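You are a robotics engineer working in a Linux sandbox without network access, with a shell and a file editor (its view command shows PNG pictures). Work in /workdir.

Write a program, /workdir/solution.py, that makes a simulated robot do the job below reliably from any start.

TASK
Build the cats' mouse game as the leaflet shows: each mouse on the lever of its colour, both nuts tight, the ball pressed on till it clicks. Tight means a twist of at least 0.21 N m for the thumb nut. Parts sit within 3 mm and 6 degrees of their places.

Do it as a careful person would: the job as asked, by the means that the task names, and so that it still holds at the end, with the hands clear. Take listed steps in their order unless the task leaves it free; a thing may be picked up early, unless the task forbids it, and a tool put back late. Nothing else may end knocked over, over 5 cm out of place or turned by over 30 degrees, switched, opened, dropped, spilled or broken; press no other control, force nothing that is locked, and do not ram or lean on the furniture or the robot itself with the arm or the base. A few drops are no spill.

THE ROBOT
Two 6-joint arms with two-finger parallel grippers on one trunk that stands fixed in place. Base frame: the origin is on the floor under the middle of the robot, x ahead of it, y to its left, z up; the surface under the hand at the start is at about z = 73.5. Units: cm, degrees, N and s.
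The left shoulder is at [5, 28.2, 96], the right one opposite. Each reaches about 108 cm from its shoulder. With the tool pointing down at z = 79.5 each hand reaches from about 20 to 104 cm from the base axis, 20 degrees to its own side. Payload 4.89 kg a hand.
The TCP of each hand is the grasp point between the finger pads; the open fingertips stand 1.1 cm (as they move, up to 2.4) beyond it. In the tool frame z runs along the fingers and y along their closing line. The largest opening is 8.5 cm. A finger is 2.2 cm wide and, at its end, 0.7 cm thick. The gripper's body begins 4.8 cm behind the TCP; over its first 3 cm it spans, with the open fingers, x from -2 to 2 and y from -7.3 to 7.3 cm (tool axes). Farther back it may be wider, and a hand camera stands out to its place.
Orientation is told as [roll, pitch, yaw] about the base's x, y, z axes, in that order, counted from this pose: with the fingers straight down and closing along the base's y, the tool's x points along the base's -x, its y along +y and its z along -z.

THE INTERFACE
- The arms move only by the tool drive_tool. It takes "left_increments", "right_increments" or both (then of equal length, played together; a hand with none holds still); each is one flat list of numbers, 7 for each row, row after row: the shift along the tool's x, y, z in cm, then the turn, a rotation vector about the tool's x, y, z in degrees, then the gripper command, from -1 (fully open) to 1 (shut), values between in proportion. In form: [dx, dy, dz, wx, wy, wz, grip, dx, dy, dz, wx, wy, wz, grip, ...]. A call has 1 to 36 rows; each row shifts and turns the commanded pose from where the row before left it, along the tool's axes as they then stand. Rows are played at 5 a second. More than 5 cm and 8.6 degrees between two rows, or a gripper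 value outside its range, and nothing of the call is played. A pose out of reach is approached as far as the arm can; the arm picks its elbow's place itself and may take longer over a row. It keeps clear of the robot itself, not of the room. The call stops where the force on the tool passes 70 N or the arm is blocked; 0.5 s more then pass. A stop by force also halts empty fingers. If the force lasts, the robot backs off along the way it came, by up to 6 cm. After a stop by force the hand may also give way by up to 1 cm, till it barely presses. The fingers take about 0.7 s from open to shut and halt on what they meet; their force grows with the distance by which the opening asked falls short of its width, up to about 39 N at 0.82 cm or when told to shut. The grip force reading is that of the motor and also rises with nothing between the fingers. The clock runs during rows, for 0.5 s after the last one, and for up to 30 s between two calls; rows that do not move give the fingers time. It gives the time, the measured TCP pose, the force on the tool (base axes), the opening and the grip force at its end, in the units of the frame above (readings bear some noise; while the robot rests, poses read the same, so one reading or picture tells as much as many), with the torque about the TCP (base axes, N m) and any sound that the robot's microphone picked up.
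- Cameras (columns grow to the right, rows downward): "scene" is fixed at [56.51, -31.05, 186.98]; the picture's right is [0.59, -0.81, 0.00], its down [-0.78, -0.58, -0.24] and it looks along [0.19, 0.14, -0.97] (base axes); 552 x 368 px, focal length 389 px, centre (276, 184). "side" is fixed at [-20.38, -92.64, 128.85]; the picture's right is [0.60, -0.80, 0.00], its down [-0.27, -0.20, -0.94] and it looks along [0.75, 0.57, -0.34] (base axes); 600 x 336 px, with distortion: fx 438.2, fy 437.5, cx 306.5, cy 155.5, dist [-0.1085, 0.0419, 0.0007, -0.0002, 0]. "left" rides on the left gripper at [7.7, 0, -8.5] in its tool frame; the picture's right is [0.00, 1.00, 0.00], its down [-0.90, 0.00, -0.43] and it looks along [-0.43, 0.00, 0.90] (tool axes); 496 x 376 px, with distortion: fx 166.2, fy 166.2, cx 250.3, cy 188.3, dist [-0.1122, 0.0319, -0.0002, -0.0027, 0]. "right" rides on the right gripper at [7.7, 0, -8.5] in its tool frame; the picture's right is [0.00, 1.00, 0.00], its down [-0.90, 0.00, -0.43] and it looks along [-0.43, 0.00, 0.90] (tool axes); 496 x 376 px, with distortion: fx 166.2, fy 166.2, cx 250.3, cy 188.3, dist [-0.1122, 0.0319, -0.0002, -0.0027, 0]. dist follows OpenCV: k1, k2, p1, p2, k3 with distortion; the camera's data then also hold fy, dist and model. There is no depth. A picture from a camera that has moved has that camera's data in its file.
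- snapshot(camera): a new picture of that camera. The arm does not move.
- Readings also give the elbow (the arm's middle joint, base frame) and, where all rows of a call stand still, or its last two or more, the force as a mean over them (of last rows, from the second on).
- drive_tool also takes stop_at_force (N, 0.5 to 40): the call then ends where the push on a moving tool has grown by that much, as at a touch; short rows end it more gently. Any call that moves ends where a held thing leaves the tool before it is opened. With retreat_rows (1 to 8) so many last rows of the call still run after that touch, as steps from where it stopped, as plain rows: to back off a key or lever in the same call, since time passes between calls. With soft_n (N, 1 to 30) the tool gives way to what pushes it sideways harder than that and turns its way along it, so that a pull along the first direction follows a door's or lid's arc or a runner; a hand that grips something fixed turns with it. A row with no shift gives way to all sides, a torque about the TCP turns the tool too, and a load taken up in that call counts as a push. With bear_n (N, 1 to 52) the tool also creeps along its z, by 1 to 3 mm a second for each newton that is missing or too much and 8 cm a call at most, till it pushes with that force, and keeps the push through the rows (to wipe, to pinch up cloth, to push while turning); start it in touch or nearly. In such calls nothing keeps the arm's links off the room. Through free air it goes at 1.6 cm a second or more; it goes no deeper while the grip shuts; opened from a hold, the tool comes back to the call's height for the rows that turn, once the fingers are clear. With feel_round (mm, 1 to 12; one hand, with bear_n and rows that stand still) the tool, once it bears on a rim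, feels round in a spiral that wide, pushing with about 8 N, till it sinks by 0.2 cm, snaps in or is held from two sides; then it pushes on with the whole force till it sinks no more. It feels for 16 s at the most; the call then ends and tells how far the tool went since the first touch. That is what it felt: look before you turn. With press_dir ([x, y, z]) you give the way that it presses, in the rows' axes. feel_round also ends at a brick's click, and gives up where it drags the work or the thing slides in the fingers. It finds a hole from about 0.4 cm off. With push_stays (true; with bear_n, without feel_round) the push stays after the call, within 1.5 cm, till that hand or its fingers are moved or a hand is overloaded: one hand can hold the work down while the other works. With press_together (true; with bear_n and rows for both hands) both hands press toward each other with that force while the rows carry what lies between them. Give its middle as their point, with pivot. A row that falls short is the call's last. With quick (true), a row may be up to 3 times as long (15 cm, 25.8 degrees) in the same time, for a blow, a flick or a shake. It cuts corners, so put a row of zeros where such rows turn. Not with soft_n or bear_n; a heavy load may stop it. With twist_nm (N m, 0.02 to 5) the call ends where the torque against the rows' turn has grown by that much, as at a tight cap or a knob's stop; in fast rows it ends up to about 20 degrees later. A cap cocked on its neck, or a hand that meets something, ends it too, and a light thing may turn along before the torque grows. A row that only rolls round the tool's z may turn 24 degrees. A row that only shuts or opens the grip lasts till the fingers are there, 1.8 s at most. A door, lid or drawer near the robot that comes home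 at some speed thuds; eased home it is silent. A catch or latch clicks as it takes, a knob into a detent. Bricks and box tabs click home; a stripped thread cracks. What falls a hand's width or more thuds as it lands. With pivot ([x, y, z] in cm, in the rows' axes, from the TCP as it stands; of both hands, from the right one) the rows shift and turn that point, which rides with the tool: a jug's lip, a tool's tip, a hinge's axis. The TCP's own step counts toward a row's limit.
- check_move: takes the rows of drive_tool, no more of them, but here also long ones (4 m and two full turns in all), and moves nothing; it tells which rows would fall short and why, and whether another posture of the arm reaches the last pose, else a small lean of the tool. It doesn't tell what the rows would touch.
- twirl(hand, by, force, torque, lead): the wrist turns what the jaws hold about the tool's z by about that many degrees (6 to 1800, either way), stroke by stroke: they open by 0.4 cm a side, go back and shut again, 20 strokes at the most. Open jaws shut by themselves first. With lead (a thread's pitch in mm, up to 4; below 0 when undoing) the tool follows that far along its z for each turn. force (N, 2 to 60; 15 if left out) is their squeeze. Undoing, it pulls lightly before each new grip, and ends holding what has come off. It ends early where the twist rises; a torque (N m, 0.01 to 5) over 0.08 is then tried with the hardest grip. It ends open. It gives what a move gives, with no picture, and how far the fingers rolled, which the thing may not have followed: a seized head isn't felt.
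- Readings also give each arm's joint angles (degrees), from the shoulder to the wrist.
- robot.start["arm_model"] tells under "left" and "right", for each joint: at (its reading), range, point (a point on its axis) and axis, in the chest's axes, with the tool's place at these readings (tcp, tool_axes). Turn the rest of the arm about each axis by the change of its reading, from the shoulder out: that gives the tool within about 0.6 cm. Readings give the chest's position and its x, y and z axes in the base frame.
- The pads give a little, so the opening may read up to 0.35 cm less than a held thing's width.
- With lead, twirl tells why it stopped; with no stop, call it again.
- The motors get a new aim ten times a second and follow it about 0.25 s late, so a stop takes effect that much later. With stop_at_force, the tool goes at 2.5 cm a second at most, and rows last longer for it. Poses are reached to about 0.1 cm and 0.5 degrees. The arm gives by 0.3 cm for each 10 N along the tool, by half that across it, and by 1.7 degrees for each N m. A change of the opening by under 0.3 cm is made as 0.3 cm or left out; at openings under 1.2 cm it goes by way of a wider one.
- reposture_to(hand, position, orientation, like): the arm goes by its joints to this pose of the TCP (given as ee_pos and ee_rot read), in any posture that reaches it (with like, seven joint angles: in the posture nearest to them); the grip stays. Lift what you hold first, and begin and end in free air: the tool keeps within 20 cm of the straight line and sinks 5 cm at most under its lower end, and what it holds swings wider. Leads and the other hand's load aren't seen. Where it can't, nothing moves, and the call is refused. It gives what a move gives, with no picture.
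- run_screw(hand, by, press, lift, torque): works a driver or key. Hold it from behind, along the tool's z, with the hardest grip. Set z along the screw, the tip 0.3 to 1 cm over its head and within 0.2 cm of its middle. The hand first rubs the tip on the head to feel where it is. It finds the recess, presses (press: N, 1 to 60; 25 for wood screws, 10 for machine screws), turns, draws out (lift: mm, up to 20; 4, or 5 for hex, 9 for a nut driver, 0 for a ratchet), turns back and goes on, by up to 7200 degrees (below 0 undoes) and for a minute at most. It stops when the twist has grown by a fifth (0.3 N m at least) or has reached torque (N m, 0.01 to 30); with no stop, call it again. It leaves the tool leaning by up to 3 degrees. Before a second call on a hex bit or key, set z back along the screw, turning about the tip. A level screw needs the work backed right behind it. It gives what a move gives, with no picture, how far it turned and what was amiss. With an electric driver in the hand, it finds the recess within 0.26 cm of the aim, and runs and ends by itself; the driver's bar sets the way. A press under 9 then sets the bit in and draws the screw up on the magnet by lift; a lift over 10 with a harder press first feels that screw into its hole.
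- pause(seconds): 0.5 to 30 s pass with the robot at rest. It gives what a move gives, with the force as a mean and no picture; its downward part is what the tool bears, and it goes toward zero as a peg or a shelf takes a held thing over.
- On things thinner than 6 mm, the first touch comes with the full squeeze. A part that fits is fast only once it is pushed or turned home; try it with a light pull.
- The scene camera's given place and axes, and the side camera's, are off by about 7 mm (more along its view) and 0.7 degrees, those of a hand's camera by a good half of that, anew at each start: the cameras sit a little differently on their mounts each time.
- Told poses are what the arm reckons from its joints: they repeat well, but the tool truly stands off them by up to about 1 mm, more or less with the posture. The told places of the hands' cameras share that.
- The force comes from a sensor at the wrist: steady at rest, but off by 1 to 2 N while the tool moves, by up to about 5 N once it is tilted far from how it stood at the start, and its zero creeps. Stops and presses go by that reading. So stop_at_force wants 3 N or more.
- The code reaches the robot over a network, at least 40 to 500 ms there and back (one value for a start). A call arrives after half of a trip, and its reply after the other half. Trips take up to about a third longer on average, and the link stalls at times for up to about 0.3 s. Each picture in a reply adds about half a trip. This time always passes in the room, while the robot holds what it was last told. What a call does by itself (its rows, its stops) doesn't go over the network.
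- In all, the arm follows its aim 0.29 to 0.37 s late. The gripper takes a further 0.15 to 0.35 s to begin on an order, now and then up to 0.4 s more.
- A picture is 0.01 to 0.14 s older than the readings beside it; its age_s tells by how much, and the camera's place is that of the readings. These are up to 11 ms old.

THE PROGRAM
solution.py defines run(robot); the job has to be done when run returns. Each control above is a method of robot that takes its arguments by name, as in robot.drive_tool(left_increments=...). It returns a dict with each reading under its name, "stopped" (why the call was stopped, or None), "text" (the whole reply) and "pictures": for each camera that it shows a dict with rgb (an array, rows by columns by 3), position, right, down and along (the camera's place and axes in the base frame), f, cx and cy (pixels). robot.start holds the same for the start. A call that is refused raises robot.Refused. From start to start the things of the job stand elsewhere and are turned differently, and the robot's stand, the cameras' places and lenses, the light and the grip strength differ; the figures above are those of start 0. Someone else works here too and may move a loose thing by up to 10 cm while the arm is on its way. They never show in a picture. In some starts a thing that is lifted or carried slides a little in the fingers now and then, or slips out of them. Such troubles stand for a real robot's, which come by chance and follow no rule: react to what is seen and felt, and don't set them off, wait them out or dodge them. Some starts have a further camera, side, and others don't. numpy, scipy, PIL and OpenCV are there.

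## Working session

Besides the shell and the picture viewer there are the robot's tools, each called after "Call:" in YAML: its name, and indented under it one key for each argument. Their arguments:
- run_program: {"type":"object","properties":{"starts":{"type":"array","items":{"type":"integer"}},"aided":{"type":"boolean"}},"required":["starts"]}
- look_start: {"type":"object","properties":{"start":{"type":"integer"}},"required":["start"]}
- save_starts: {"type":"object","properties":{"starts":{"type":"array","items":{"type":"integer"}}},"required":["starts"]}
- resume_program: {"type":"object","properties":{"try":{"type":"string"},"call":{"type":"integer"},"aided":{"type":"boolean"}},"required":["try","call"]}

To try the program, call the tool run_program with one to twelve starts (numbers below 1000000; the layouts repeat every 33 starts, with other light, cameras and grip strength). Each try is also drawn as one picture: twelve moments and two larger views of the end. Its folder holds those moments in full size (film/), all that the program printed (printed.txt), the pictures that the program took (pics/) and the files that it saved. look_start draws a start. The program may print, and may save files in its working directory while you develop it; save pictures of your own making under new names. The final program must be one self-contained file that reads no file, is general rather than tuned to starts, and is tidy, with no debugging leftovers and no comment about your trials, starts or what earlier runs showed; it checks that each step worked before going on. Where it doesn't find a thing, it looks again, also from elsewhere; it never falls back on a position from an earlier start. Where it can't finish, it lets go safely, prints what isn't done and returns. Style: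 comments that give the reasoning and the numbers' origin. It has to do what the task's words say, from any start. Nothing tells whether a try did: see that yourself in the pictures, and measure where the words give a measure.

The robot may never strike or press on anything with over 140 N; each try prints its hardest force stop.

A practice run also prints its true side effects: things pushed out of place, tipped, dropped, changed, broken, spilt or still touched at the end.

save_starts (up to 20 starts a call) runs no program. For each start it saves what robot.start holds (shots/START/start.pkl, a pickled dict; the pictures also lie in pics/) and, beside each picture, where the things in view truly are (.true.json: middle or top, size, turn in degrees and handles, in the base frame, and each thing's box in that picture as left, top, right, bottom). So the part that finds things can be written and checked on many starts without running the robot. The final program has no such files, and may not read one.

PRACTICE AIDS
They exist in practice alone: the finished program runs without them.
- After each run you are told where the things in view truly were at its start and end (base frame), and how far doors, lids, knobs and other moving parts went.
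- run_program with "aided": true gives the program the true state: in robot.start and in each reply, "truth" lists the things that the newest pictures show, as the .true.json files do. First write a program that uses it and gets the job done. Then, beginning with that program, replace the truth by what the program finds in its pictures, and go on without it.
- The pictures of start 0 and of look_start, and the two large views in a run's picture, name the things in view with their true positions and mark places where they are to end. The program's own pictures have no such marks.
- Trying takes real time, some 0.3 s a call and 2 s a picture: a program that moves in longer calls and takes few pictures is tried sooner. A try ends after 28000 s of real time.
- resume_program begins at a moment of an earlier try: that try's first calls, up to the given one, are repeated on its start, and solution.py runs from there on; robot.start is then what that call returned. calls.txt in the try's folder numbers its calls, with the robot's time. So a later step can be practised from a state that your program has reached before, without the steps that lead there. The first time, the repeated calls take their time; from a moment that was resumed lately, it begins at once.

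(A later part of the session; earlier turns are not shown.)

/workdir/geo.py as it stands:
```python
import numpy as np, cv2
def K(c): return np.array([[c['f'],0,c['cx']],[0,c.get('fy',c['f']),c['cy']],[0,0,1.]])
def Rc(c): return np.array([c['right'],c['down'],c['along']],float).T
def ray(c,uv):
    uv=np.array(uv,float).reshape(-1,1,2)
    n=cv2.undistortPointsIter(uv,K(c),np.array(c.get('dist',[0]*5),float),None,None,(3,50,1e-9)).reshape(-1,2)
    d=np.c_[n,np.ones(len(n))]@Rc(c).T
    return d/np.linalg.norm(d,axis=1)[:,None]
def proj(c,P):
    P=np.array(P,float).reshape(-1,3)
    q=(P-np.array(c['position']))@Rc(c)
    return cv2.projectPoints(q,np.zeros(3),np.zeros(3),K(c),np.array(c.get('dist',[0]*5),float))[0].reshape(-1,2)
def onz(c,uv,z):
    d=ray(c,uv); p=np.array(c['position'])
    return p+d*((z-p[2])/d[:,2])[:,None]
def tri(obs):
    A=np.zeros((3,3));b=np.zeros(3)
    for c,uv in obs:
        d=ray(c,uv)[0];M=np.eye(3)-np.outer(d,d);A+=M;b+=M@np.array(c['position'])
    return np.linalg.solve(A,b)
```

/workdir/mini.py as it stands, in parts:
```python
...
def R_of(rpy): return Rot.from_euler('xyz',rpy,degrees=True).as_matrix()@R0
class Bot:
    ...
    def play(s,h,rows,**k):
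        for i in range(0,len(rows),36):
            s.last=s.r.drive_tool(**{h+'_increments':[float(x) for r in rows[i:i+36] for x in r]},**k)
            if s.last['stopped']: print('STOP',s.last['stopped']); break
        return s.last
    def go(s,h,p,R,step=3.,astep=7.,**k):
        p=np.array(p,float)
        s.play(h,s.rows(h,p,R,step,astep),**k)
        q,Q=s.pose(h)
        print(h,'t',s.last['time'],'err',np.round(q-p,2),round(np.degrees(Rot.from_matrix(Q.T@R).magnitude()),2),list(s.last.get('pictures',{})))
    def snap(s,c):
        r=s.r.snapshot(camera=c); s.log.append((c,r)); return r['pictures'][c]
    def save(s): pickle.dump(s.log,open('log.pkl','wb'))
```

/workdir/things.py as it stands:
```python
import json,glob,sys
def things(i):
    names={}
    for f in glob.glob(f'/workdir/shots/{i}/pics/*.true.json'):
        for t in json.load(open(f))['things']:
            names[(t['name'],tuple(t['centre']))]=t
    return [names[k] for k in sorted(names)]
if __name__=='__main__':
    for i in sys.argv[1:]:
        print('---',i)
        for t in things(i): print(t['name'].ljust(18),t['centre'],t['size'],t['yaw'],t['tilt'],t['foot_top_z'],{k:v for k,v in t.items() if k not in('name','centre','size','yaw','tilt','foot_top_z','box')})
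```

Call:
run_program:
  starts: [0,4]
  aided: true

```text
start 0: the program ran to its end; ended at 103 s after 109 calls; force stops 0; side effects: none; picture: runs/004_start0/film.png
truly, at the start (base frame, cm): beech base middle [88.7, -18.0, 83.8], turned -90.0 degrees; red lever middle [91.0, 13.8, 75.7], turned -90.0 degrees; red mouse middle [62.5, -34.4, 74.8], turned -85.0 degrees; yellow lever middle [91.0, 6.3, 75.7], turned -90.0 degrees; yellow mouse middle [79.3, 16.4, 76.6], turned 163.0 degrees; green lever middle [91.0, -42.3, 75.7], turned -90.0 degrees; green mouse middle [64.3, -48.7, 75.7], turned 166.0 degrees; blue lever middle [92.0, -50.1, 75.7], turned 102.0 degrees; blue mouse middle [79.6, 30.4, 75.7], turned -68.0 degrees; keeper bar middle [88.0, 21.5, 75.0], turned 0.0 degrees; back wall middle [88.0, -57.5, 77.1], turned 0.0 degrees; side block middle [63.5, 12.3, 76.7], turned 120.0 degrees; side block middle [74.4, -0.2, 77.1], turned 0.0 degrees; cheese lid middle [72.1, -18.6, 75.0], turned -90.0 degrees; beige sisal drum middle [72.0, 15.8, 76.4], turned -180.0 degrees; teal sisal drum middle [63.2, -55.9, 75.5], turned 96.0 degrees
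truly, at the end (base frame, cm): beech base middle [89.4, -25.8, 83.8], turned -89.0 degrees; red lever middle [91.0, 13.7, 75.7], turned -90.0 degrees; red mouse middle [62.5, -34.4, 74.8], turned -85.0 degrees; yellow lever middle [91.0, 6.2, 75.7], turned -90.0 degrees; yellow mouse middle [79.3, 16.3, 76.6], turned 163.0 degrees; green lever middle [91.3, -45.8, 75.7], turned -85.0 degrees; green mouse middle [64.3, -48.7, 75.7], turned 166.0 degrees; blue lever middle [92.0, -50.1, 75.7], turned 102.0 degrees; blue mouse middle [79.6, 30.4, 75.7], turned -68.0 degrees; keeper bar middle [88.0, 21.4, 75.0], turned 0.0 degrees; back wall middle [88.0, -57.6, 77.1], turned 0.0 degrees; side block middle [63.5, 12.3, 76.7], turned 119.0 degrees; side block middle [74.4, -0.3, 77.1], turned 0.0 degrees; cheese lid middle [72.1, -18.7, 75.0], turned -90.0 degrees; beige sisal drum middle [72.0, 15.7, 76.4], turned -180.0 degrees; teal sisal drum middle [63.2, -55.9, 75.5], turned 96.0 degrees
0.875 0.25 (np.float64(12.99391315686992), array([113.37739205, -36.67967318, 100.17068818]))
right t 3.6 err [-0.01  0.05  0.07] 0.22 []
right t 6.8 err [ 0.08  0.07 -0.  ] 0.28 []
0.625 0.25 (np.float64(15.100867267635579), array([112.85566133, -25.78289432, 100.27068818]))
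right t 15.2 err [-0.04 -0.04  0.04] 0.31 []
0.375 0.25 (np.float64(19.439823281547355), array([110.29440277, -14.92611164, 100.37068818]))
right t 24.6 err [ 0.03  0.07 -0.01] 0.28 []
0.125 0.25 (np.float64(24.356820290670505), array([107.70184002,  -6.11742169, 100.47068818]))
right t 35.3 err [-0.02  0.03  0.04] 0.12 []
0.125 0.53 (np.float64(20.949855795938543), array([107.94540203,  -7.12297277,  91.88457103]))
right t 44.5 err [-0.01  0.01  0.04] 0.31 []
0.375 0.53 (np.float64(15.662988363372651), array([110.55095511, -15.96041692,  91.78457103]))
right t 52.6 err [0.03 0.14 0.2 ] 0.3 []
0.625 0.53 (np.float64(12.629677644161987), array([112.12359288, -24.85216422,  93.68457103]))
right t 60.1 err [-0.   -0.02  0.11] 0.46 []
0.875 0.53 (np.float64(12.598199536536033), array([111.65373885, -31.78966253,  93.58457103]))
right t 67.2 err [-0.05  0.02  0.09] 0.15 []
0.875 0.8 (np.float64(14.806867898159696), array([107.84285707, -32.93252093,  88.03557465]))
right t 74.3 err [0.02 0.   0.05] 0.28 []
0.625 0.8 (np.float64(14.806867898159696), array([109.30455824, -21.96831979,  88.13557465]))
right t 81.6 err [-0.06  0.03  0.  ] 0.17 []
0.375 0.8 (np.float64(15.392924735304721), array([107.72161747, -13.05531352,  86.23557465]))
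right t 89.0 err [0.01 0.03 0.  ] 0.21 []
0.125 0.8 (np.float64(20.397048423850816), array([105.10492633,  -6.20226072,  86.33557465]))
right t 96.9 err [ 0.04  0.02 -0.04] 0.02 []

start 4: the program ran to its end; ended at 69 s after 55 calls; force stops 0; side effects: none; picture: runs/004_start4/film.png
truly, at the start (base frame, cm): beech base middle [88.7, 2.0, 83.8], turned -90.0 degrees; red lever middle [91.0, 33.8, 75.7], turned -90.0 degrees; red mouse middle [78.2, -22.3, 76.6], turned -90.0 degrees; yellow lever middle [91.0, 26.3, 75.7], turned -90.0 degrees; yellow mouse middle [81.0, 46.1, 76.6], turned -17.0 degrees; green lever middle [91.0, -22.3, 75.7], turned -90.0 degrees; green mouse middle [71.3, -40.3, 76.6], turned -119.0 degrees; blue lever middle [91.0, -29.8, 75.7], turned -90.0 degrees; blue mouse middle [75.5, 46.6, 76.6], turned 126.0 degrees; keeper bar middle [88.0, 41.5, 75.0], turned 0.0 degrees; back wall middle [90.0, -34.7, 77.1], turned -3.0 degrees; side block middle [61.4, -12.9, 74.7], turned -165.0 degrees; side block middle [74.4, 19.8, 77.1], turned 0.0 degrees; cheese lid middle [72.1, 1.4, 75.0], turned -90.0 degrees; beige sisal drum middle [65.1, 36.8, 76.1], turned -158.0 degrees; teal sisal drum middle [67.9, -24.6, 76.4], turned 94.0 degrees
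truly, at the end (base frame, cm): beech base middle [88.7, 2.0, 83.8], turned -90.0 degrees; red lever middle [91.0, 33.8, 75.7], turned -90.0 degrees; red mouse middle [78.2, -22.3, 76.6], turned -90.0 degrees; yellow lever middle [91.0, 26.3, 75.7], turned -90.0 degrees; yellow mouse middle [81.0, 46.1, 76.6], turned -17.0 degrees; green lever middle [91.0, -22.3, 75.7], turned -90.0 degrees; green mouse middle [71.3, -40.3, 76.6], turned -119.0 degrees; blue lever middle [91.0, -29.8, 75.7], turned -90.0 degrees; blue mouse middle [75.5, 46.6, 76.6], turned 126.0 degrees; keeper bar middle [88.0, 41.5, 75.0], turned 0.0 degrees; back wall middle [90.0, -34.7, 77.1], turned -3.0 degrees; side block middle [61.4, -12.9, 74.7], turned -165.0 degrees; side block middle [74.4, 19.8, 77.1], turned 0.0 degrees; cheese lid middle [72.1, 1.4, 75.0], turned -90.0 degrees; beige sisal drum middle [65.1, 36.8, 76.1], turned -158.0 degrees; teal sisal drum middle [67.9, -24.6, 76.4], turned 94.0 degrees
0.125 0.25 (np.float64(20.849336917438105), array([110.78830811,  15.6117191 , 100.47068818]))
left t 6.1 err [ 0.02  0.01 -0.07] 0.31 []
left t 9.2 err [0.02 0.04 0.08] 0.09 []
0.375 0.25 (np.float64(22.644481920522672), array([108.12754279,   6.76030693, 100.37068818]))
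left t 21.4 err [-0.03 -0.03  0.03] 0.34 []
0.375 0.53 (np.float64(18.745566268243795), array([107.39072703,   5.4695395 ,  91.78457103]))
left t 32.5 err [-0.   -0.05 -0.05] 0.1 []
0.125 0.53 (np.float64(17.236149912127043), array([110.06122846,  14.36005647,  91.88457103]))
left t 43.1 err [ 0.05 -0.    0.06] 0.12 []
0.125 0.8 (np.float64(16.24813666654535), array([108.25075273,  15.11845349,  86.33557465]))
left t 52.2 err [-0.06  0.05  0.  ] 0.22 []
0.375 0.8 (np.float64(17.56992456264939), array([105.57296983,   6.20162305,  86.23557465]))
left t 61.7 err [-0.02 -0.02 -0.03] 0.3 []
```

```bash
cd /workdir && cat > leaf.py <<'E'
import pickle,cv2,numpy as np
from geo import *
S=50 # px per cm
panels={}
for run,by in (('004_start0',-18),('004_start4',2)):
    L=pickle.load(open(f'runs/{run}/log.pkl','rb'))
    off=np.array([0,by+18,0])
    A=np.array([109.56,0.83,74.3])+off;B=np.array([102.84,-39.97,74.0])+off;C=np.array([117.68,-42.8,99.65])+off;D=np.array([123.15,-2.1,100.15])+off
    u=(B+C-A-D)/2; v=(A+B-C-D)/2
    order=[]
    cols=[3,2,1,0] if by<0 else [0,1]
    for r in range(3):
        order+=[(r,c) for c in cols]; cols=cols[::-1]
    for k,(r,c) in enumerate(order):
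        if by<0 and c==0: continue
        if by>0 and c==1: continue
        P=D+u*(0.125+.25*c)+v*[.24,.54,.84][r]
        X,Y=np.meshgrid(np.arange(-6,6,1/S),np.arange(-5.5,5.5,1/S))
        G=P+X[...,None]*u/np.linalg.norm(u)+Y[...,None]*v/np.linalg.norm(v)
        acc=[]
        for h,rep in L[4*k:4*k+4]:
            cam=rep['pictures'][h]
            uv=proj(cam,G).reshape(*X.shape,2).astype(np.float32)
            acc.append(cv2.remap(cam['rgb'].astype(np.float32),uv[...,0],uv[...,1],cv2.INTER_LANCZOS4))
        ref=cv2.cvtColor(acc[0],cv2.COLOR_RGB2GRAY)
        m=np.zeros(ref.shape,np.uint8); m[130:420,120:480]=1
        for j in range(1,4):
            W=np.eye(2,3,dtype=np.float32)
            try:
                _,W=cv2.findTransformECC(ref,cv2.cvtColor(acc[j],cv2.COLOR_RGB2GRAY),W,cv2.MOTION_TRANSLATION,(3,50,1e-5),m,5)
                acc[j]=cv2.warpAffine(acc[j],W,ref.shape[::-1],flags=cv2.INTER_LINEAR+cv2.WARP_INVERSE_MAP)
            except Exception as e: print('ecc fail')
        im=np.mean(acc,0)
        im=im+1.3*(im-cv2.GaussianBlur(im,(0,0),4))
        im=im/np.percentile(im[100:450,100:500],90,axis=(0,1))*235
        panels[r,c]=np.clip(im,0,255).astype(np.uint8)[:,:,::-1]
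for name,ks in (('a',[(0,0),(0,1),(0,2),(0,3),(1,0),(1,1)]),('b',[(1,2),(1,3),(2,0),(2,1),(2,2),(2,3)])):
    cv2.imwrite(f'tmp/leaf_{name}.png',np.vstack([np.hstack([panels[k] for k in ks[i:i+3]]) for i in (0,3)]))
E
python3 leaf.py
```

```text
(no output)
```

View /workdir/tmp/leaf_a.png

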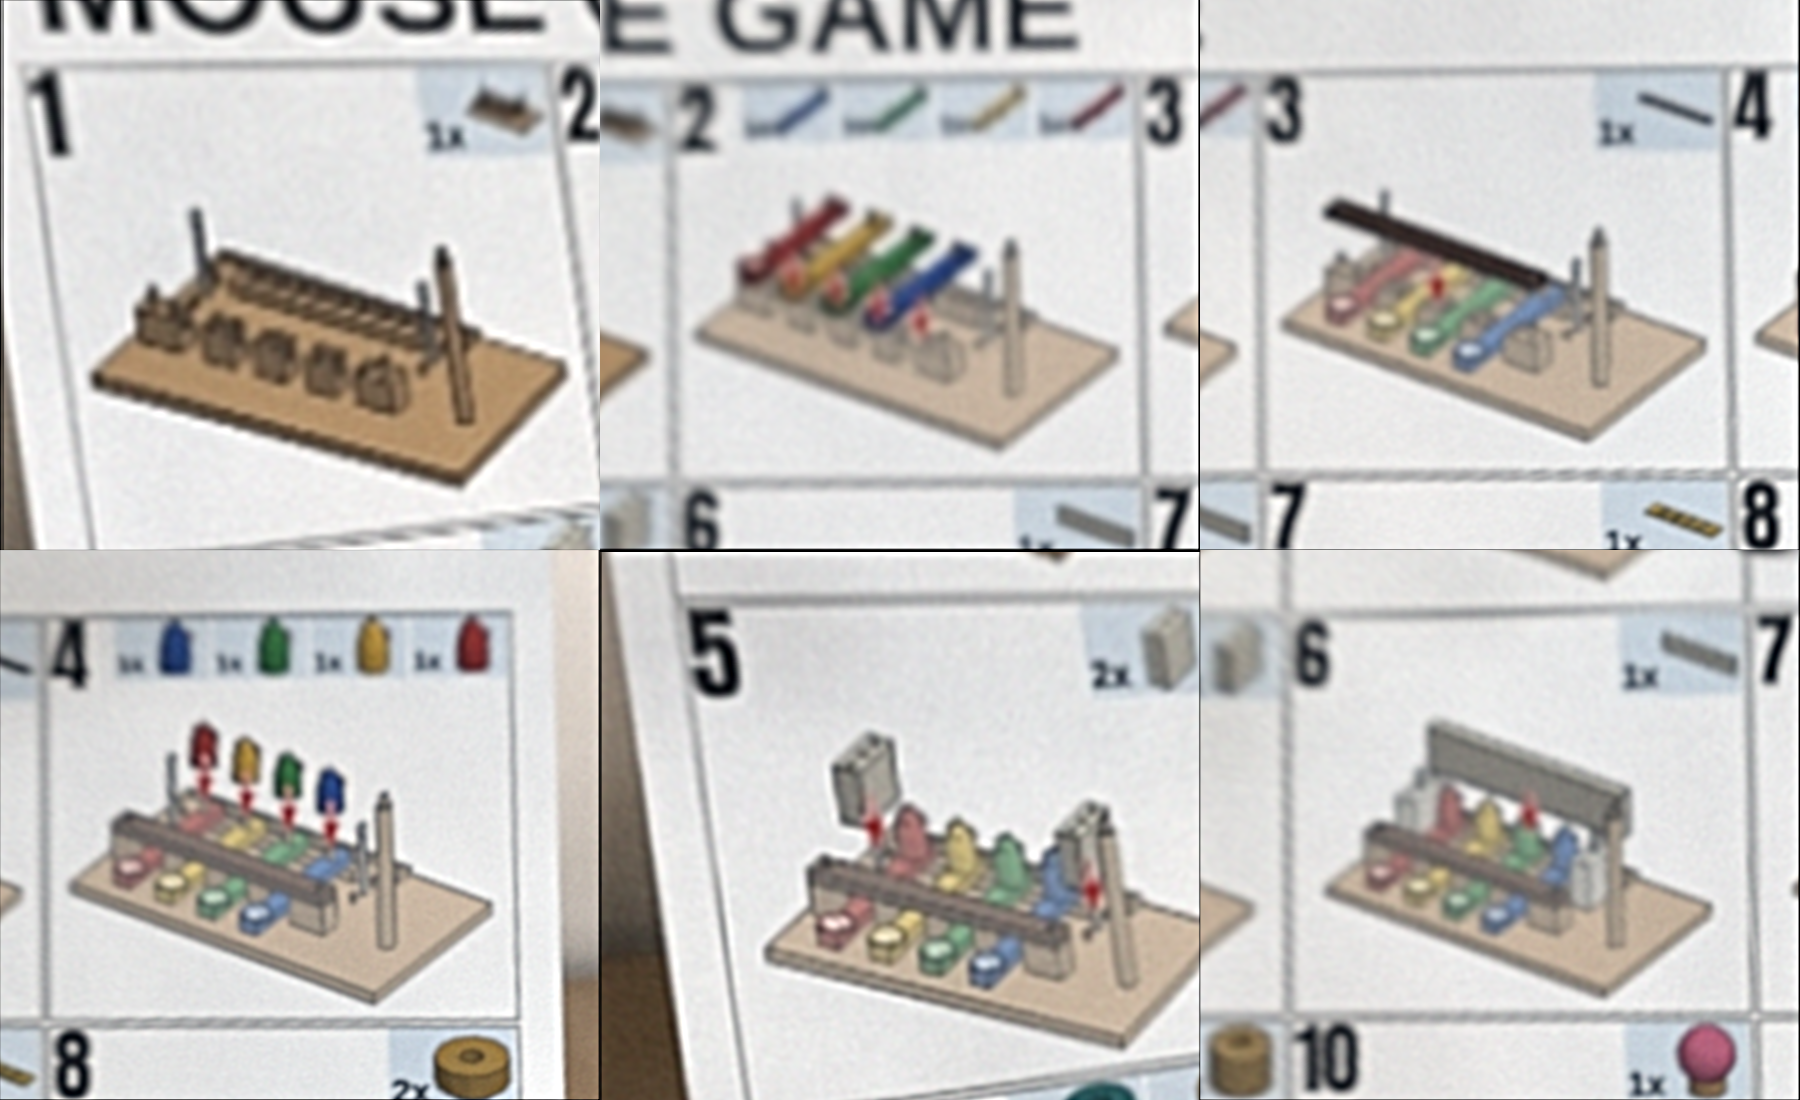

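View /workdir/tmp/leaf_b.png

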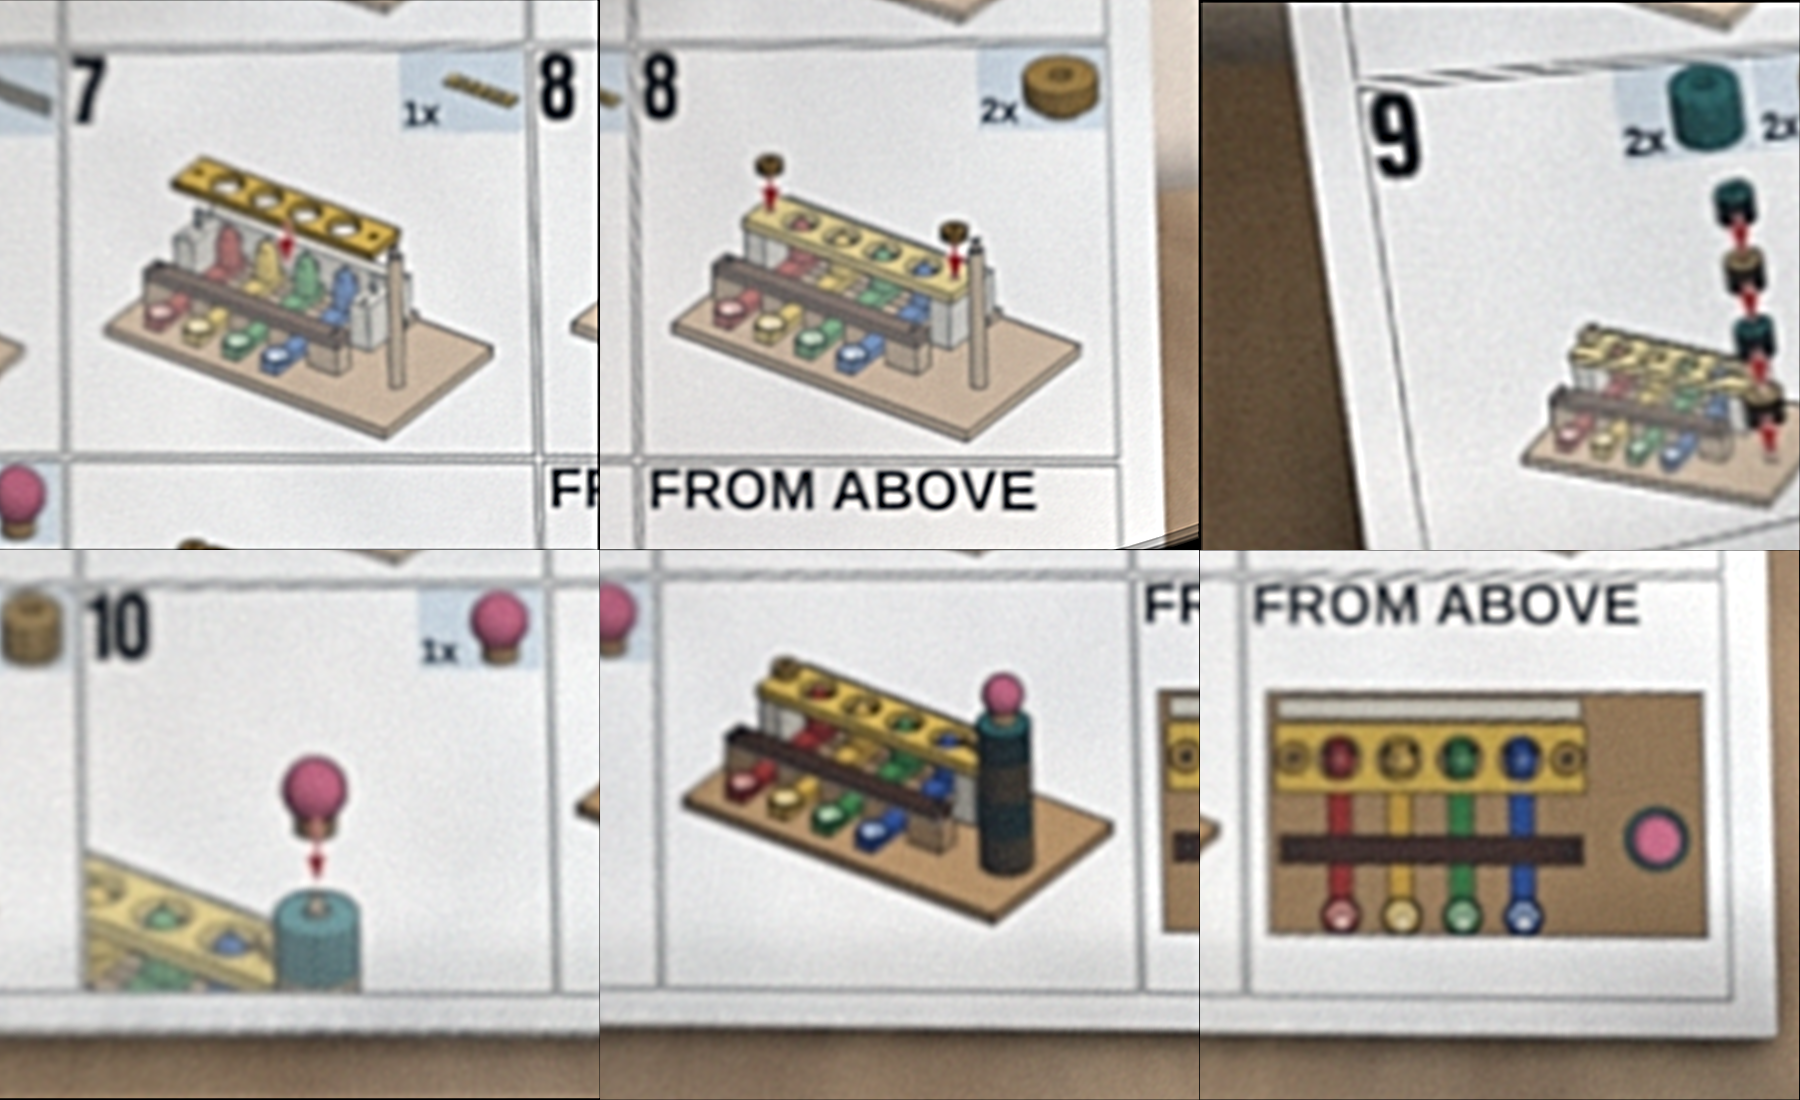

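```bash
cd /workdir
cat mini.py kin.py > solution.py; cat >> solution.py <<'E'
def run(robot):
    b=Bot(robot); h='right'
    def show(tag): 
        l=b.last; print(tag,l['time'],l[h+'_ee_pos'],l[h+'_ee_rot'],l[h+'_ft_force'],l[h+'_moment'],l[h+'_width'],l[h+'_gripper_force'],l['stopped'])
    b.go(h,[70,-70,100],R_of([0,-40,0])); show('tilt')
    for i in range(4): b.play(h,[[0,0,0,0,0,0,-1]]); show('zero')
    for i in range(3): b.play(h,[[0,0.03,0,0,0,0,-1]]); show('y.03')
    for i in range(3): b.play(h,[[0,0,0,0,0.1,0,-1]]); show('ry.1')
    b.last=robot.pause(seconds=1); show('pause')
    b.go(h,[70,-70,90],R_of([0,0,0])); show('vert')
    for i in range(3): b.play(h,[[0,0,0,0,0,0,-1]]); show('zero')
    for g in (-1,-0.6,-0.2,0.2,0.5,0.8,1):
        b.grip[h]=g
        b.play(h,[[0,0,0,0,0,0,g]]); show('grip %s'%g)
        b.go(h,[72,-70,77],R_of([0,0,0]))
        b.play(h,[[0,0,0.1,0,0,0,g]]*30,stop_at_force=4); show('touch')
        if g==1: print(b.last['text'])
        b.last=robot.pause(seconds=0.5); show('pause')
        b.play(h,[[0,0,-1,0,0,0,g]]); show('up1')
        b.go(h,[72,-70,80],R_of([0,0,0]))
    for step in (0.05,0.2,0.5):
        b.go(h,[72,-70,77],R_of([0,0,0]))
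        b.play(h,[[0,0,step,0,0,0,1]]*30,stop_at_force=4); show('touch %s'%step)
    b.go(h,[72,-70,76.5],R_of([0,0,0]))
    b.play(h,[[0,0,0,0,0,0,1]]*10,bear_n=5); show('bear'); print(b.last['text'])
    b.go(h,[72,-70,100],R_of([0,0,0]))
    # the two hands look at each other
    b.go(h,[60,-10,110],R_of([0,0,0]))
    b.go('left',[60,12,108],R_of([-70,0,90]))
    print(b.last['text'])
    for yaw in (0,90):
        b.go(h,[60,-6,103],R_of([0,0,yaw]))
        for g in (-1,0.2,1):
            b.grip[h]=g; b.play(h,[[0,0,0,0,0,0,g]]); show('g')
            b.log.append(('state',b.last)); b.snap('left'); b.snap('right')
    b.save()
E
sed -i 's/R_of(\[-70,0,90\])/R_of([0,-65,-90])/' solution.py
```

```text
(no output)
```

Call:
run_program:
  starts: [0]
  aided: true

```text
start 0: the program ran to its end; ended at 148 s after 89 calls; force stops 0; side effects: none; picture: runs/005_start0/film.png
truly, at the start (base frame, cm): beech base middle [88.7, -18.0, 83.8], turned -90.0 degrees; red lever middle [91.0, 13.8, 75.7], turned -90.0 degrees; red mouse middle [62.5, -34.4, 74.8], turned -85.0 degrees; yellow lever middle [91.0, 6.3, 75.7], turned -90.0 degrees; yellow mouse middle [79.3, 16.4, 76.6], turned 163.0 degrees; green lever middle [91.0, -42.3, 75.7], turned -90.0 degrees; green mouse middle [64.3, -48.7, 75.7], turned 166.0 degrees; blue lever middle [92.0, -50.1, 75.7], turned 102.0 degrees; blue mouse middle [79.6, 30.4, 75.7], turned -68.0 degrees; keeper bar middle [88.0, 21.5, 75.0], turned 0.0 degrees; back wall middle [88.0, -57.5, 77.1], turned 0.0 degrees; side block middle [63.5, 12.3, 76.7], turned 120.0 degrees; side block middle [74.4, -0.2, 77.1], turned 0.0 degrees; cheese lid middle [72.1, -18.6, 75.0], turned -90.0 degrees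; beige sisal drum middle [72.0, 15.8, 76.4], turned -180.0 degrees; teal sisal drum middle [63.2, -55.9, 75.5], turned 96.0 degrees
truly, at the end (base frame, cm): beech base middle [88.7, -18.0, 83.8], turned -90.0 degrees; red lever middle [91.0, 13.8, 75.7], turned -90.0 degrees; red mouse middle [62.5, -34.4, 74.8], turned -85.0 degrees; yellow lever middle [91.0, 6.3, 75.7], turned -90.0 degrees; yellow mouse middle [79.3, 16.4, 76.6], turned 163.0 degrees; green lever middle [91.0, -42.3, 75.7], turned -90.0 degrees; green mouse middle [64.3, -48.7, 75.7], turned 166.0 degrees; blue lever middle [92.0, -50.1, 75.7], turned 102.0 degrees; blue mouse middle [79.6, 30.4, 75.7], turned -68.0 degrees; keeper bar middle [88.0, 21.5, 75.0], turned 0.0 degrees; back wall middle [88.0, -57.5, 77.1], turned 0.0 degrees; side block middle [63.5, 12.3, 76.7], turned 120.0 degrees; side block middle [74.4, -0.2, 77.1], turned 0.0 degrees; cheese lid middle [72.1, -18.6, 75.0], turned -90.0 degrees; beige sisal drum middle [72.0, 15.8, 76.4], turned -180.0 degrees; teal sisal drum middle [63.2, -55.9, 75.5], turned 96.0 degrees
ight t 113.4 err [-0.08 -0.02 -0.04] 0.46 []
bear 116.3 [71.95, -70.06, 75.82] [0.0, -0.1, -0.4] [-0.9, 0.1, 4.9] [0.09, 0.08, 0.02] 0.0 31.5 None
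time: 116.3
left_ee_pos: [58.79, 24.52, 105.61]
left_ee_rot: [0.0, 0.0, 0.0]
left_ft_force: [-0.5, -0.8, -0.6]
left_mean force: [-0.68, -0.63, -0.61]
left_moment: [0.11, -0.09, 0.02]
left_width: 8.51
left_gripper_force: 0.0
left_joint angles: [4.4, 7.7, 0.0, 94.6, 102.3, 90.0, 4.3]
left_elbow: [11.6, 40.91, 138.09]
right_ee_pos: [71.95, -70.06, 75.82]
right_ee_rot: [0.0, -0.1, -0.4]
right_ft_force: [-0.9, 0.1, 4.9]
right_mean force: [-0.76, 0.15, 3.58]
right_moment: [0.09, 0.08, 0.02]
right_width: 0.0
right_gripper_force: 31.5
right_joint angles: [-33.9, 46.0, 0.0, 84.6, 130.7, 89.9, -33.4]
right_elbow: [31.79, -58.48, 125.49]
right joints allow a turn about the tool's z of: [200.0, -140.0]
chest position: [-0.02, -0.0, 95.99]
chest axes: [[1.0, 0.0, 0.0001], [0.0, 1.0, -0.0001], [-0.0001, 0.0001, 1.0]]
right t 119.0 err [ 0.   -0.05 -0.14] 0.33 []
right t 124.0 err [ 0.   -0.01 -0.07] 0.1 []
left t 128.2 err [-0.02  0.01  0.02] 0.11 []
time: 128.2
left_ee_pos: [59.98, 12.01, 108.02]
left_ee_rot: [0.1, -65.1, -90.1]
left_ft_force: [-0.4, -4.5, 0.6]
left_moment: [0.31, -0.03, 0.08]
left_width: 8.51
left_gripper_force: 0.1
left_joint angles: [-5.8, 10.8, 0.0, 105.6, 104.4, 25.5, -103.3]
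left_elbow: [14.0, 42.1, 137.7]
right_ee_pos: [60.0, -10.0, 109.91]
right_ee_rot: [0.1, -0.1, 0.0]
right_ft_force: [0.5, 0.0, 0.4]
right_moment: [0.02, 0.06, 0.02]
right_width: 0.0
right_gripper_force: 31.3
right_joint angles: [18.3, 16.6, 0.0, 77.2, 94.0, 89.9, 18.2]
right_elbow: [17.29, -37.5, 136.68]
left joints allow a turn about the tool's z of: [70.0, -280.0]
chest position: [-0.01, -0.01, 95.99]
chest axes: [[1.0, 0.0, 0.0], [0.0, 1.0, 0.0], [0.0, 0.0, 1.0]]
right t 129.7 err [ 0.03  0.01 -0.01] 0.1 []
g 131.8 [60.03, -5.99, 102.99] [0.0, 0.1, 0.0] [0.1, 0.6, -0.3] [-0.08, 0.02, 0.03] 8.51 0.1 None
g 134.3 [60.03, -5.99, 102.99] [0.0, 0.1, 0.0] [-0.1, 0.5, -0.5] [-0.06, -0.02, 0.03] 3.36 0.1 None
g 136.6 [60.03, -5.99, 102.99] [0.0, 0.1, 0.0] [0.0, 0.5, -0.2] [-0.06, 0.0, 0.02] 0.0 31.5 None
right t 140.7 err [0.03 0.02 0.01] 0.22 []
g 142.8 [60.03, -5.98, 103.01] [0.2, 0.0, 89.9] [0.5, -0.3, 0.2] [0.07, 0.07, 0.03] 8.51 0.1 None
g 145.1 [60.03, -5.98, 103.01] [0.2, 0.0, 89.9] [0.1, -0.1, -0.1] [0.05, 0.02, 0.04] 3.39 0.1 None
g 147.2 [60.03, -5.98, 103.01] [0.2, 0.0, 89.9] [0.2, -0.2, -0.1] [0.05, 0.01, 0.03] 0.0 29.6 None
```

```bash
cd /workdir && grep -v "^right t" runs/005_start0/printed.txt | grep -v "^left_\|^right_\|^chest" | cut -c1-260 | head -70; python3 - <<'E'
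import pickle,cv2,numpy as np
L=pickle.load(open('runs/005_start0/log.pkl','rb'))
print(L[0][1].keys())
ims=[cv2.resize(r['pictures'][c]['rgb'][::-1,::-1,::-1][40:300,130:370],None,fx=2.5,fy=2.5,interpolation=cv2.INTER_CUBIC) for c,r in L if c=='left']
im=np.vstack([np.hstack(ims[k:k+3]) for k in (0,3)])
cv2.imwrite('tmp/a.png',(255*(im/255.)**0.6).astype(np.uint8))
E
```

```text
tilt 4.0 [70.07, -69.95, 100.03] [0.0, -40.2, 0.1] [0.9, -0.8, 1.3] [0.12, 0.18, 0.12] 8.51 0.1 None
zero 5.1 [70.07, -69.91, 100.01] [-0.1, -40.3, 0.1] [0.7, -1.0, 1.0] [0.13, 0.14, 0.14] 8.51 0.0 None
zero 6.2 [70.07, -69.91, 100.01] [-0.1, -40.3, 0.1] [0.9, -0.6, 1.1] [0.1, 0.16, 0.11] 8.51 0.0 None
zero 7.3 [70.07, -69.91, 100.01] [-0.1, -40.3, 0.1] [0.9, -0.9, 1.1] [0.14, 0.16, 0.13] 8.51 0.1 None
zero 8.4 [70.07, -69.91, 100.01] [-0.1, -40.3, 0.1] [0.6, -0.8, 1.4] [0.12, 0.16, 0.13] 8.51 0.1 None
y.03 9.4 [70.07, -69.91, 100.01] [-0.1, -40.3, 0.1] [0.9, -0.7, 1.1] [0.11, 0.17, 0.11] 8.51 0.2 None
y.03 10.5 [70.02, -69.82, 99.98] [-0.1, -40.3, 0.1] [1.1, -0.6, 1.0] [0.1, 0.18, 0.1] 8.51 0.0 None
y.03 11.6 [70.02, -69.82, 99.98] [-0.1, -40.3, 0.1] [0.9, -0.7, 1.3] [0.1, 0.19, 0.11] 8.51 0.1 None
ry.1 12.7 [70.02, -69.82, 99.98] [-0.1, -40.3, 0.1] [0.7, -0.8, 1.4] [0.12, 0.17, 0.12] 8.51 0.1 None
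ry.1 13.8 [70.02, -69.82, 99.98] [-0.1, -40.3, 0.1] [1.0, -1.1, 1.4] [0.15, 0.21, 0.15] 8.51 0.2 None
ry.1 14.9 [70.03, -69.82, 99.98] [0.1, -39.8, 0.0] [0.8, -0.6, 1.3] [0.09, 0.17, 0.1] 8.51 0.0 None
pause 16.6 [70.03, -69.83, 99.97] [0.1, -39.8, 0.0] [0.7, -0.6, 1.3] [0.1, 0.17, 0.1] 8.51 0.0 None
vert 18.7 [70.01, -70.01, 90.11] [-0.1, -0.3, 0.1] [0.0, 0.4, 0.4] [-0.02, 0.01, 0.01] 8.51 0.0 None
zero 19.8 [70.0, -70.01, 90.08] [-0.1, -0.3, 0.1] [-0.1, 0.2, 0.4] [-0.02, -0.02, 0.02] 8.51 0.1 None
zero 20.9 [70.0, -70.02, 90.08] [-0.1, -0.3, 0.1] [-0.4, 0.1, 0.2] [0.01, -0.05, 0.02] 8.51 0.0 None
zero 21.9 [70.0, -70.02, 90.08] [-0.1, -0.3, 0.1] [-0.3, 0.3, 0.5] [-0.02, -0.05, 0.03] 8.51 0.1 None
grip -1 23.0 [70.0, -70.01, 90.08] [-0.1, -0.3, 0.1] [-0.2, 0.0, 0.4] [0.01, -0.03, 0.02] 8.51 0.0 None
STOP stopped in row 28 (right hand): the force on the tool changed by as much as was asked; the commanded pose now lies on the row's line, as far along as the tool got
touch 31.3 [71.98, -69.99, 74.53] [0.1, 0.3, 0.1] [0.3, -0.6, 0.5] [0.09, 0.0, 0.02] 8.51 0.2 stopped in row 28 (right hand): the force on the tool changed by as much as was asked; the commanded pose now lies on the row's line, as far along as the tool got
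pause 32.5 [71.98, -69.99, 74.53] [0.0, 0.3, 0.1] [0.1, -0.3, 0.6] [0.05, 0.0, 0.02] 8.51 0.3 None
up1 33.6 [71.98, -69.97, 75.49] [0.0, 0.3, 0.1] [-0.2, 0.1, -0.6] [0.01, -0.05, 0.01] 8.51 0.0 None
grip -0.6 36.4 [71.95, -70.08, 80.02] [0.1, -0.1, -0.2] [-0.3, -0.1, -0.9] [0.02, -0.04, 0.0] 6.85 0.1 None
STOP stopped in row 23 (right hand): the force on the tool changed by as much as was asked; the commanded pose now lies on the row's line, as far along as the tool got
touch 43.0 [72.03, -69.98, 75.13] [0.1, -0.1, -0.2] [-0.2, -0.5, 0.7] [0.06, -0.03, 0.02] 6.85 0.4 stopped in row 23 (right hand): the force on the tool changed by as much as was asked; the commanded pose now lies on the row's line, as far along as the tool go
pause 44.2 [72.03, -69.98, 75.13] [0.1, -0.1, -0.2] [-0.2, -0.1, 0.5] [0.02, -0.02, 0.0] 6.85 0.4 None
up1 45.2 [72.0, -69.97, 76.07] [0.1, -0.1, -0.2] [-0.4, 0.0, -0.7] [0.01, -0.06, 0.01] 6.85 0.1 None
grip -0.2 48.0 [72.04, -69.97, 80.03] [-0.2, 0.3, 0.3] [0.1, 0.3, -1.0] [-0.04, 0.0, 0.0] 5.12 0.2 None
STOP stopped in row 19 (right hand): the force on the tool changed by as much as was asked; the commanded pose now lies on the row's line, as far along as the tool got
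touch 53.8 [72.01, -70.01, 75.5] [0.1, -0.1, -0.2] [0.0, -0.1, 0.9] [0.01, 0.01, 0.03] 5.12 0.1 stopped in row 19 (right hand): the force on the tool changed by as much as was asked; the commanded pose now lies on the row's line, as far along as the tool got
pause 55.0 [72.01, -70.02, 75.5] [0.1, -0.1, -0.2] [0.0, -0.2, 0.2] [0.03, 0.02, 0.02] 5.12 0.0 None
up1 56.1 [72.01, -70.0, 76.48] [0.1, -0.1, -0.2] [0.1, -0.1, -0.6] [0.04, 0.01, 0.01] 5.12 0.0 None
grip 0.2 58.9 [72.03, -69.95, 80.02] [0.1, -0.1, 0.3] [0.2, -0.1, -0.1] [0.03, 0.03, 0.0] 3.44 0.1 None
STOP stopped in row 17 (right hand): the force on the tool changed by as much as was asked; the commanded pose now lies on the row's line, as far along as the tool got
touch 64.2 [71.95, -70.05, 75.75] [-0.1, 0.3, -0.2] [0.2, 0.4, 0.7] [-0.01, 0.02, 0.03] 3.44 0.4 stopped in row 17 (right hand): the force on the tool changed by as much as was asked; the commanded pose now lies on the row's line, as far along as the tool got
pause 65.4 [71.95, -70.05, 75.75] [-0.2, 0.3, -0.2] [0.4, 0.4, 0.3] [-0.02, 0.04, 0.03] 3.44 0.1 None
up1 66.5 [71.93, -70.03, 76.69] [-0.2, 0.3, -0.2] [0.3, 0.1, -0.3] [0.01, 0.05, 0.01] 3.44 0.0 None
grip 0.5 69.2 [71.98, -70.02, 80.09] [0.1, -0.1, -0.2] [-0.2, -0.4, -0.2] [0.07, -0.04, -0.01] 2.11 0.1 None
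STOP stopped in row 15 (right hand): the force on the tool changed by as much as was asked; the commanded pose now lies on the row's line, as far along as the tool got
touch 74.2 [72.02, -70.05, 75.84] [0.1, -0.1, 0.3] [0.1, 0.0, 1.1] [0.0, 0.0, 0.03] 2.11 0.1 stopped in row 15 (right hand): the force on the tool changed by as much as was asked; the commanded pose now lies on the row's line, as far along as the tool got
pause 75.4 [72.02, -70.05, 75.84] [0.1, -0.2, 0.3] [0.0, 0.1, 0.5] [0.02, -0.01, 0.03] 2.11 0.1 None
up1 76.5 [72.0, -70.02, 76.8] [0.1, -0.1, 0.3] [0.2, 0.2, -0.1] [-0.02, 0.02, 0.0] 2.11 0.1 None
grip 0.8 79.7 [72.0, -70.02, 80.0] [0.1, -0.1, -0.2] [-0.3, 0.2, -0.2] [-0.02, -0.04, 0.01] 0.88 0.0 None
STOP stopped in row 16 (right hand): the force on the tool changed by as much as was asked; the commanded pose now lies on the row's line, as far along as the tool got
touch 84.8 [72.02, -70.03, 75.87] [-0.2, 0.2, -0.2] [-0.2, -0.3, 1.5] [0.06, -0.03, 0.03] 0.88 0.1 stopped in row 16 (right hand): the force on the tool changed by as much as was asked; the commanded pose now lies on the row's line, as far along as the tool go
pause 86.0 [72.02, -70.03, 75.87] [-0.2, 0.2, -0.2] [0.0, -0.1, 0.2] [0.04, -0.02, 0.03] 0.88 0.0 None
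up1 87.1 [71.99, -70.03, 76.84] [-0.2, 0.2, -0.2] [0.6, 0.3, -0.1] [-0.02, 0.08, 0.01] 0.88 0.1 None
grip 1 89.9 [72.01, -69.91, 80.04] [0.1, -0.2, 0.1] [-0.1, 0.1, -0.4] [0.02, -0.03, 0.02] 0.0 32.0 None
STOP stopped in row 15 (right hand): the force on the tool changed by as much as was asked; the commanded pose now lies on the row's line, as far along as the tool got
touch 94.9 [72.01, -70.06, 75.82] [-0.2, 0.2, 0.1] [0.0, -0.2, 1.3] [0.05, 0.01, 0.03] 0.0 31.6 stopped in row 15 (right hand): the force on the tool changed by as much as was asked; the commanded pose now lies on the row's line, as far along as the tool got
time: 94.9
right joints allow a turn about the tool's z of: [210.0, -140.0]
stopped in row 15 (right hand): the force on the tool changed by as much as was asked; the commanded pose now lies on the row's line, as far along as the tool got
pause 96.2 [72.01, -70.06, 75.82] [-0.2, 0.2, 0.1] [0.2, -0.3, 0.7] [0.05, 0.03, 0.02] 0.0 31.1 None
up1 97.2 [71.98, -70.04, 76.8] [-0.2, 0.2, 0.1] [0.0, 0.1, 0.2] [0.01, 0.0, 0.0] 0.0 31.3 None
STOP stopped in row 28 (right hand): the force on the tool changed by as much as was asked; the commanded pose now lies on the row's line, as far along as the tool got
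touch 0.05 106.1 [72.02, -70.0, 75.84] [0.1, -0.2, 0.1] [-0.2, -0.5, 0.9] [0.06, -0.05, 0.02] 0.0 30.9 stopped in row 28 (right hand): the force on the tool changed by as much as was asked; the commanded pose now lies on the row's line, as far along as the too
STOP stopped in row 8 (right hand): the force on the tool changed by as much as was asked; the commanded pose now lies on the row's line, as far along as the tool got
touch 0.2 109.5 [72.01, -69.96, 75.84] [-0.2, 0.2, 0.1] [0.3, 0.3, 0.8] [-0.02, 0.04, 0.04] 0.0 31.0 stopped in row 8 (right hand): the force on the tool changed by as much as was asked; the commanded pose now lies on the row's line, as far along as the tool g
STOP stopped in row 5 (right hand): the force on the tool changed by as much as was asked; the commanded pose now lies on the row's line, as far along as the tool got
touch 0.5 112.3 [72.01, -69.98, 75.82] [-0.2, 0.2, 0.1] [-0.7, 0.4, 1.0] [0.0, -0.04, 0.04] 0.0 31.3 stopped in row 5 (right hand): the force on the tool changed by as much as was asked; the commanded pose now lies on the row's line, as far along as the tool g
bear 116.3 [71.95, -70.06, 75.82] [0.0, -0.1, -0.4] [-0.9, 0.1, 4.9] [0.09, 0.08, 0.02] 0.0 31.5 None
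time: 116.3
right joints allow a turn about the tool's z of: [200.0, -140.0]
left t 128.2 err [-0.02  0.01  0.02] 0.11 []
time: 128.2
left joints allow a turn about the tool's z of: [70.0, -280.0]
g 131.8 [60.03, -5.99, 102.99] [0.0, 0.1, 0.0] [0.1, 0.6, -0.3] [-0.08, 0.02, 0.03] 8.51 0.1 None
g 134.3 [60.03, -5.99, 102.99] [0.0, 0.1, 0.0] [-0.1, 0.5, -0.5] [-0.06, -0.02, 0.03] 3.36 0.1 None
g 136.6 [60.03, -5.99, 102.99] [0.0, 0.1, 0.0] [0.0, 0.5, -0.2] [-0.06, 0.0, 0.02] 0.0 31.5 None
g 142.8 [60.03, -5.98, 103.01] [0.2, 0.0, 89.9] [0.5, -0.3, 0.2] [0.07, 0.07, 0.03] 8.51 0.1 None
dict_keys(['stopped', 'text', 'time', 'left_ee_pos', 'left_ee_rot', 'left_ft_force', 'left_mean force', 'left_moment', 'left_width', 'left_gripper_force', 'left_joint angles', 'left_elbow', 'right_ee_pos', 'right_ee_rot', 'right_ft_force', 'right_mean force', 'right_moment', 'right_width', 'right_gripper_force', 'right_joint angles', 'right_elbow', "right joints allow a turn about the tool's z of", 'chest position', 'chest axes', 'truth', 'pictures'])
```

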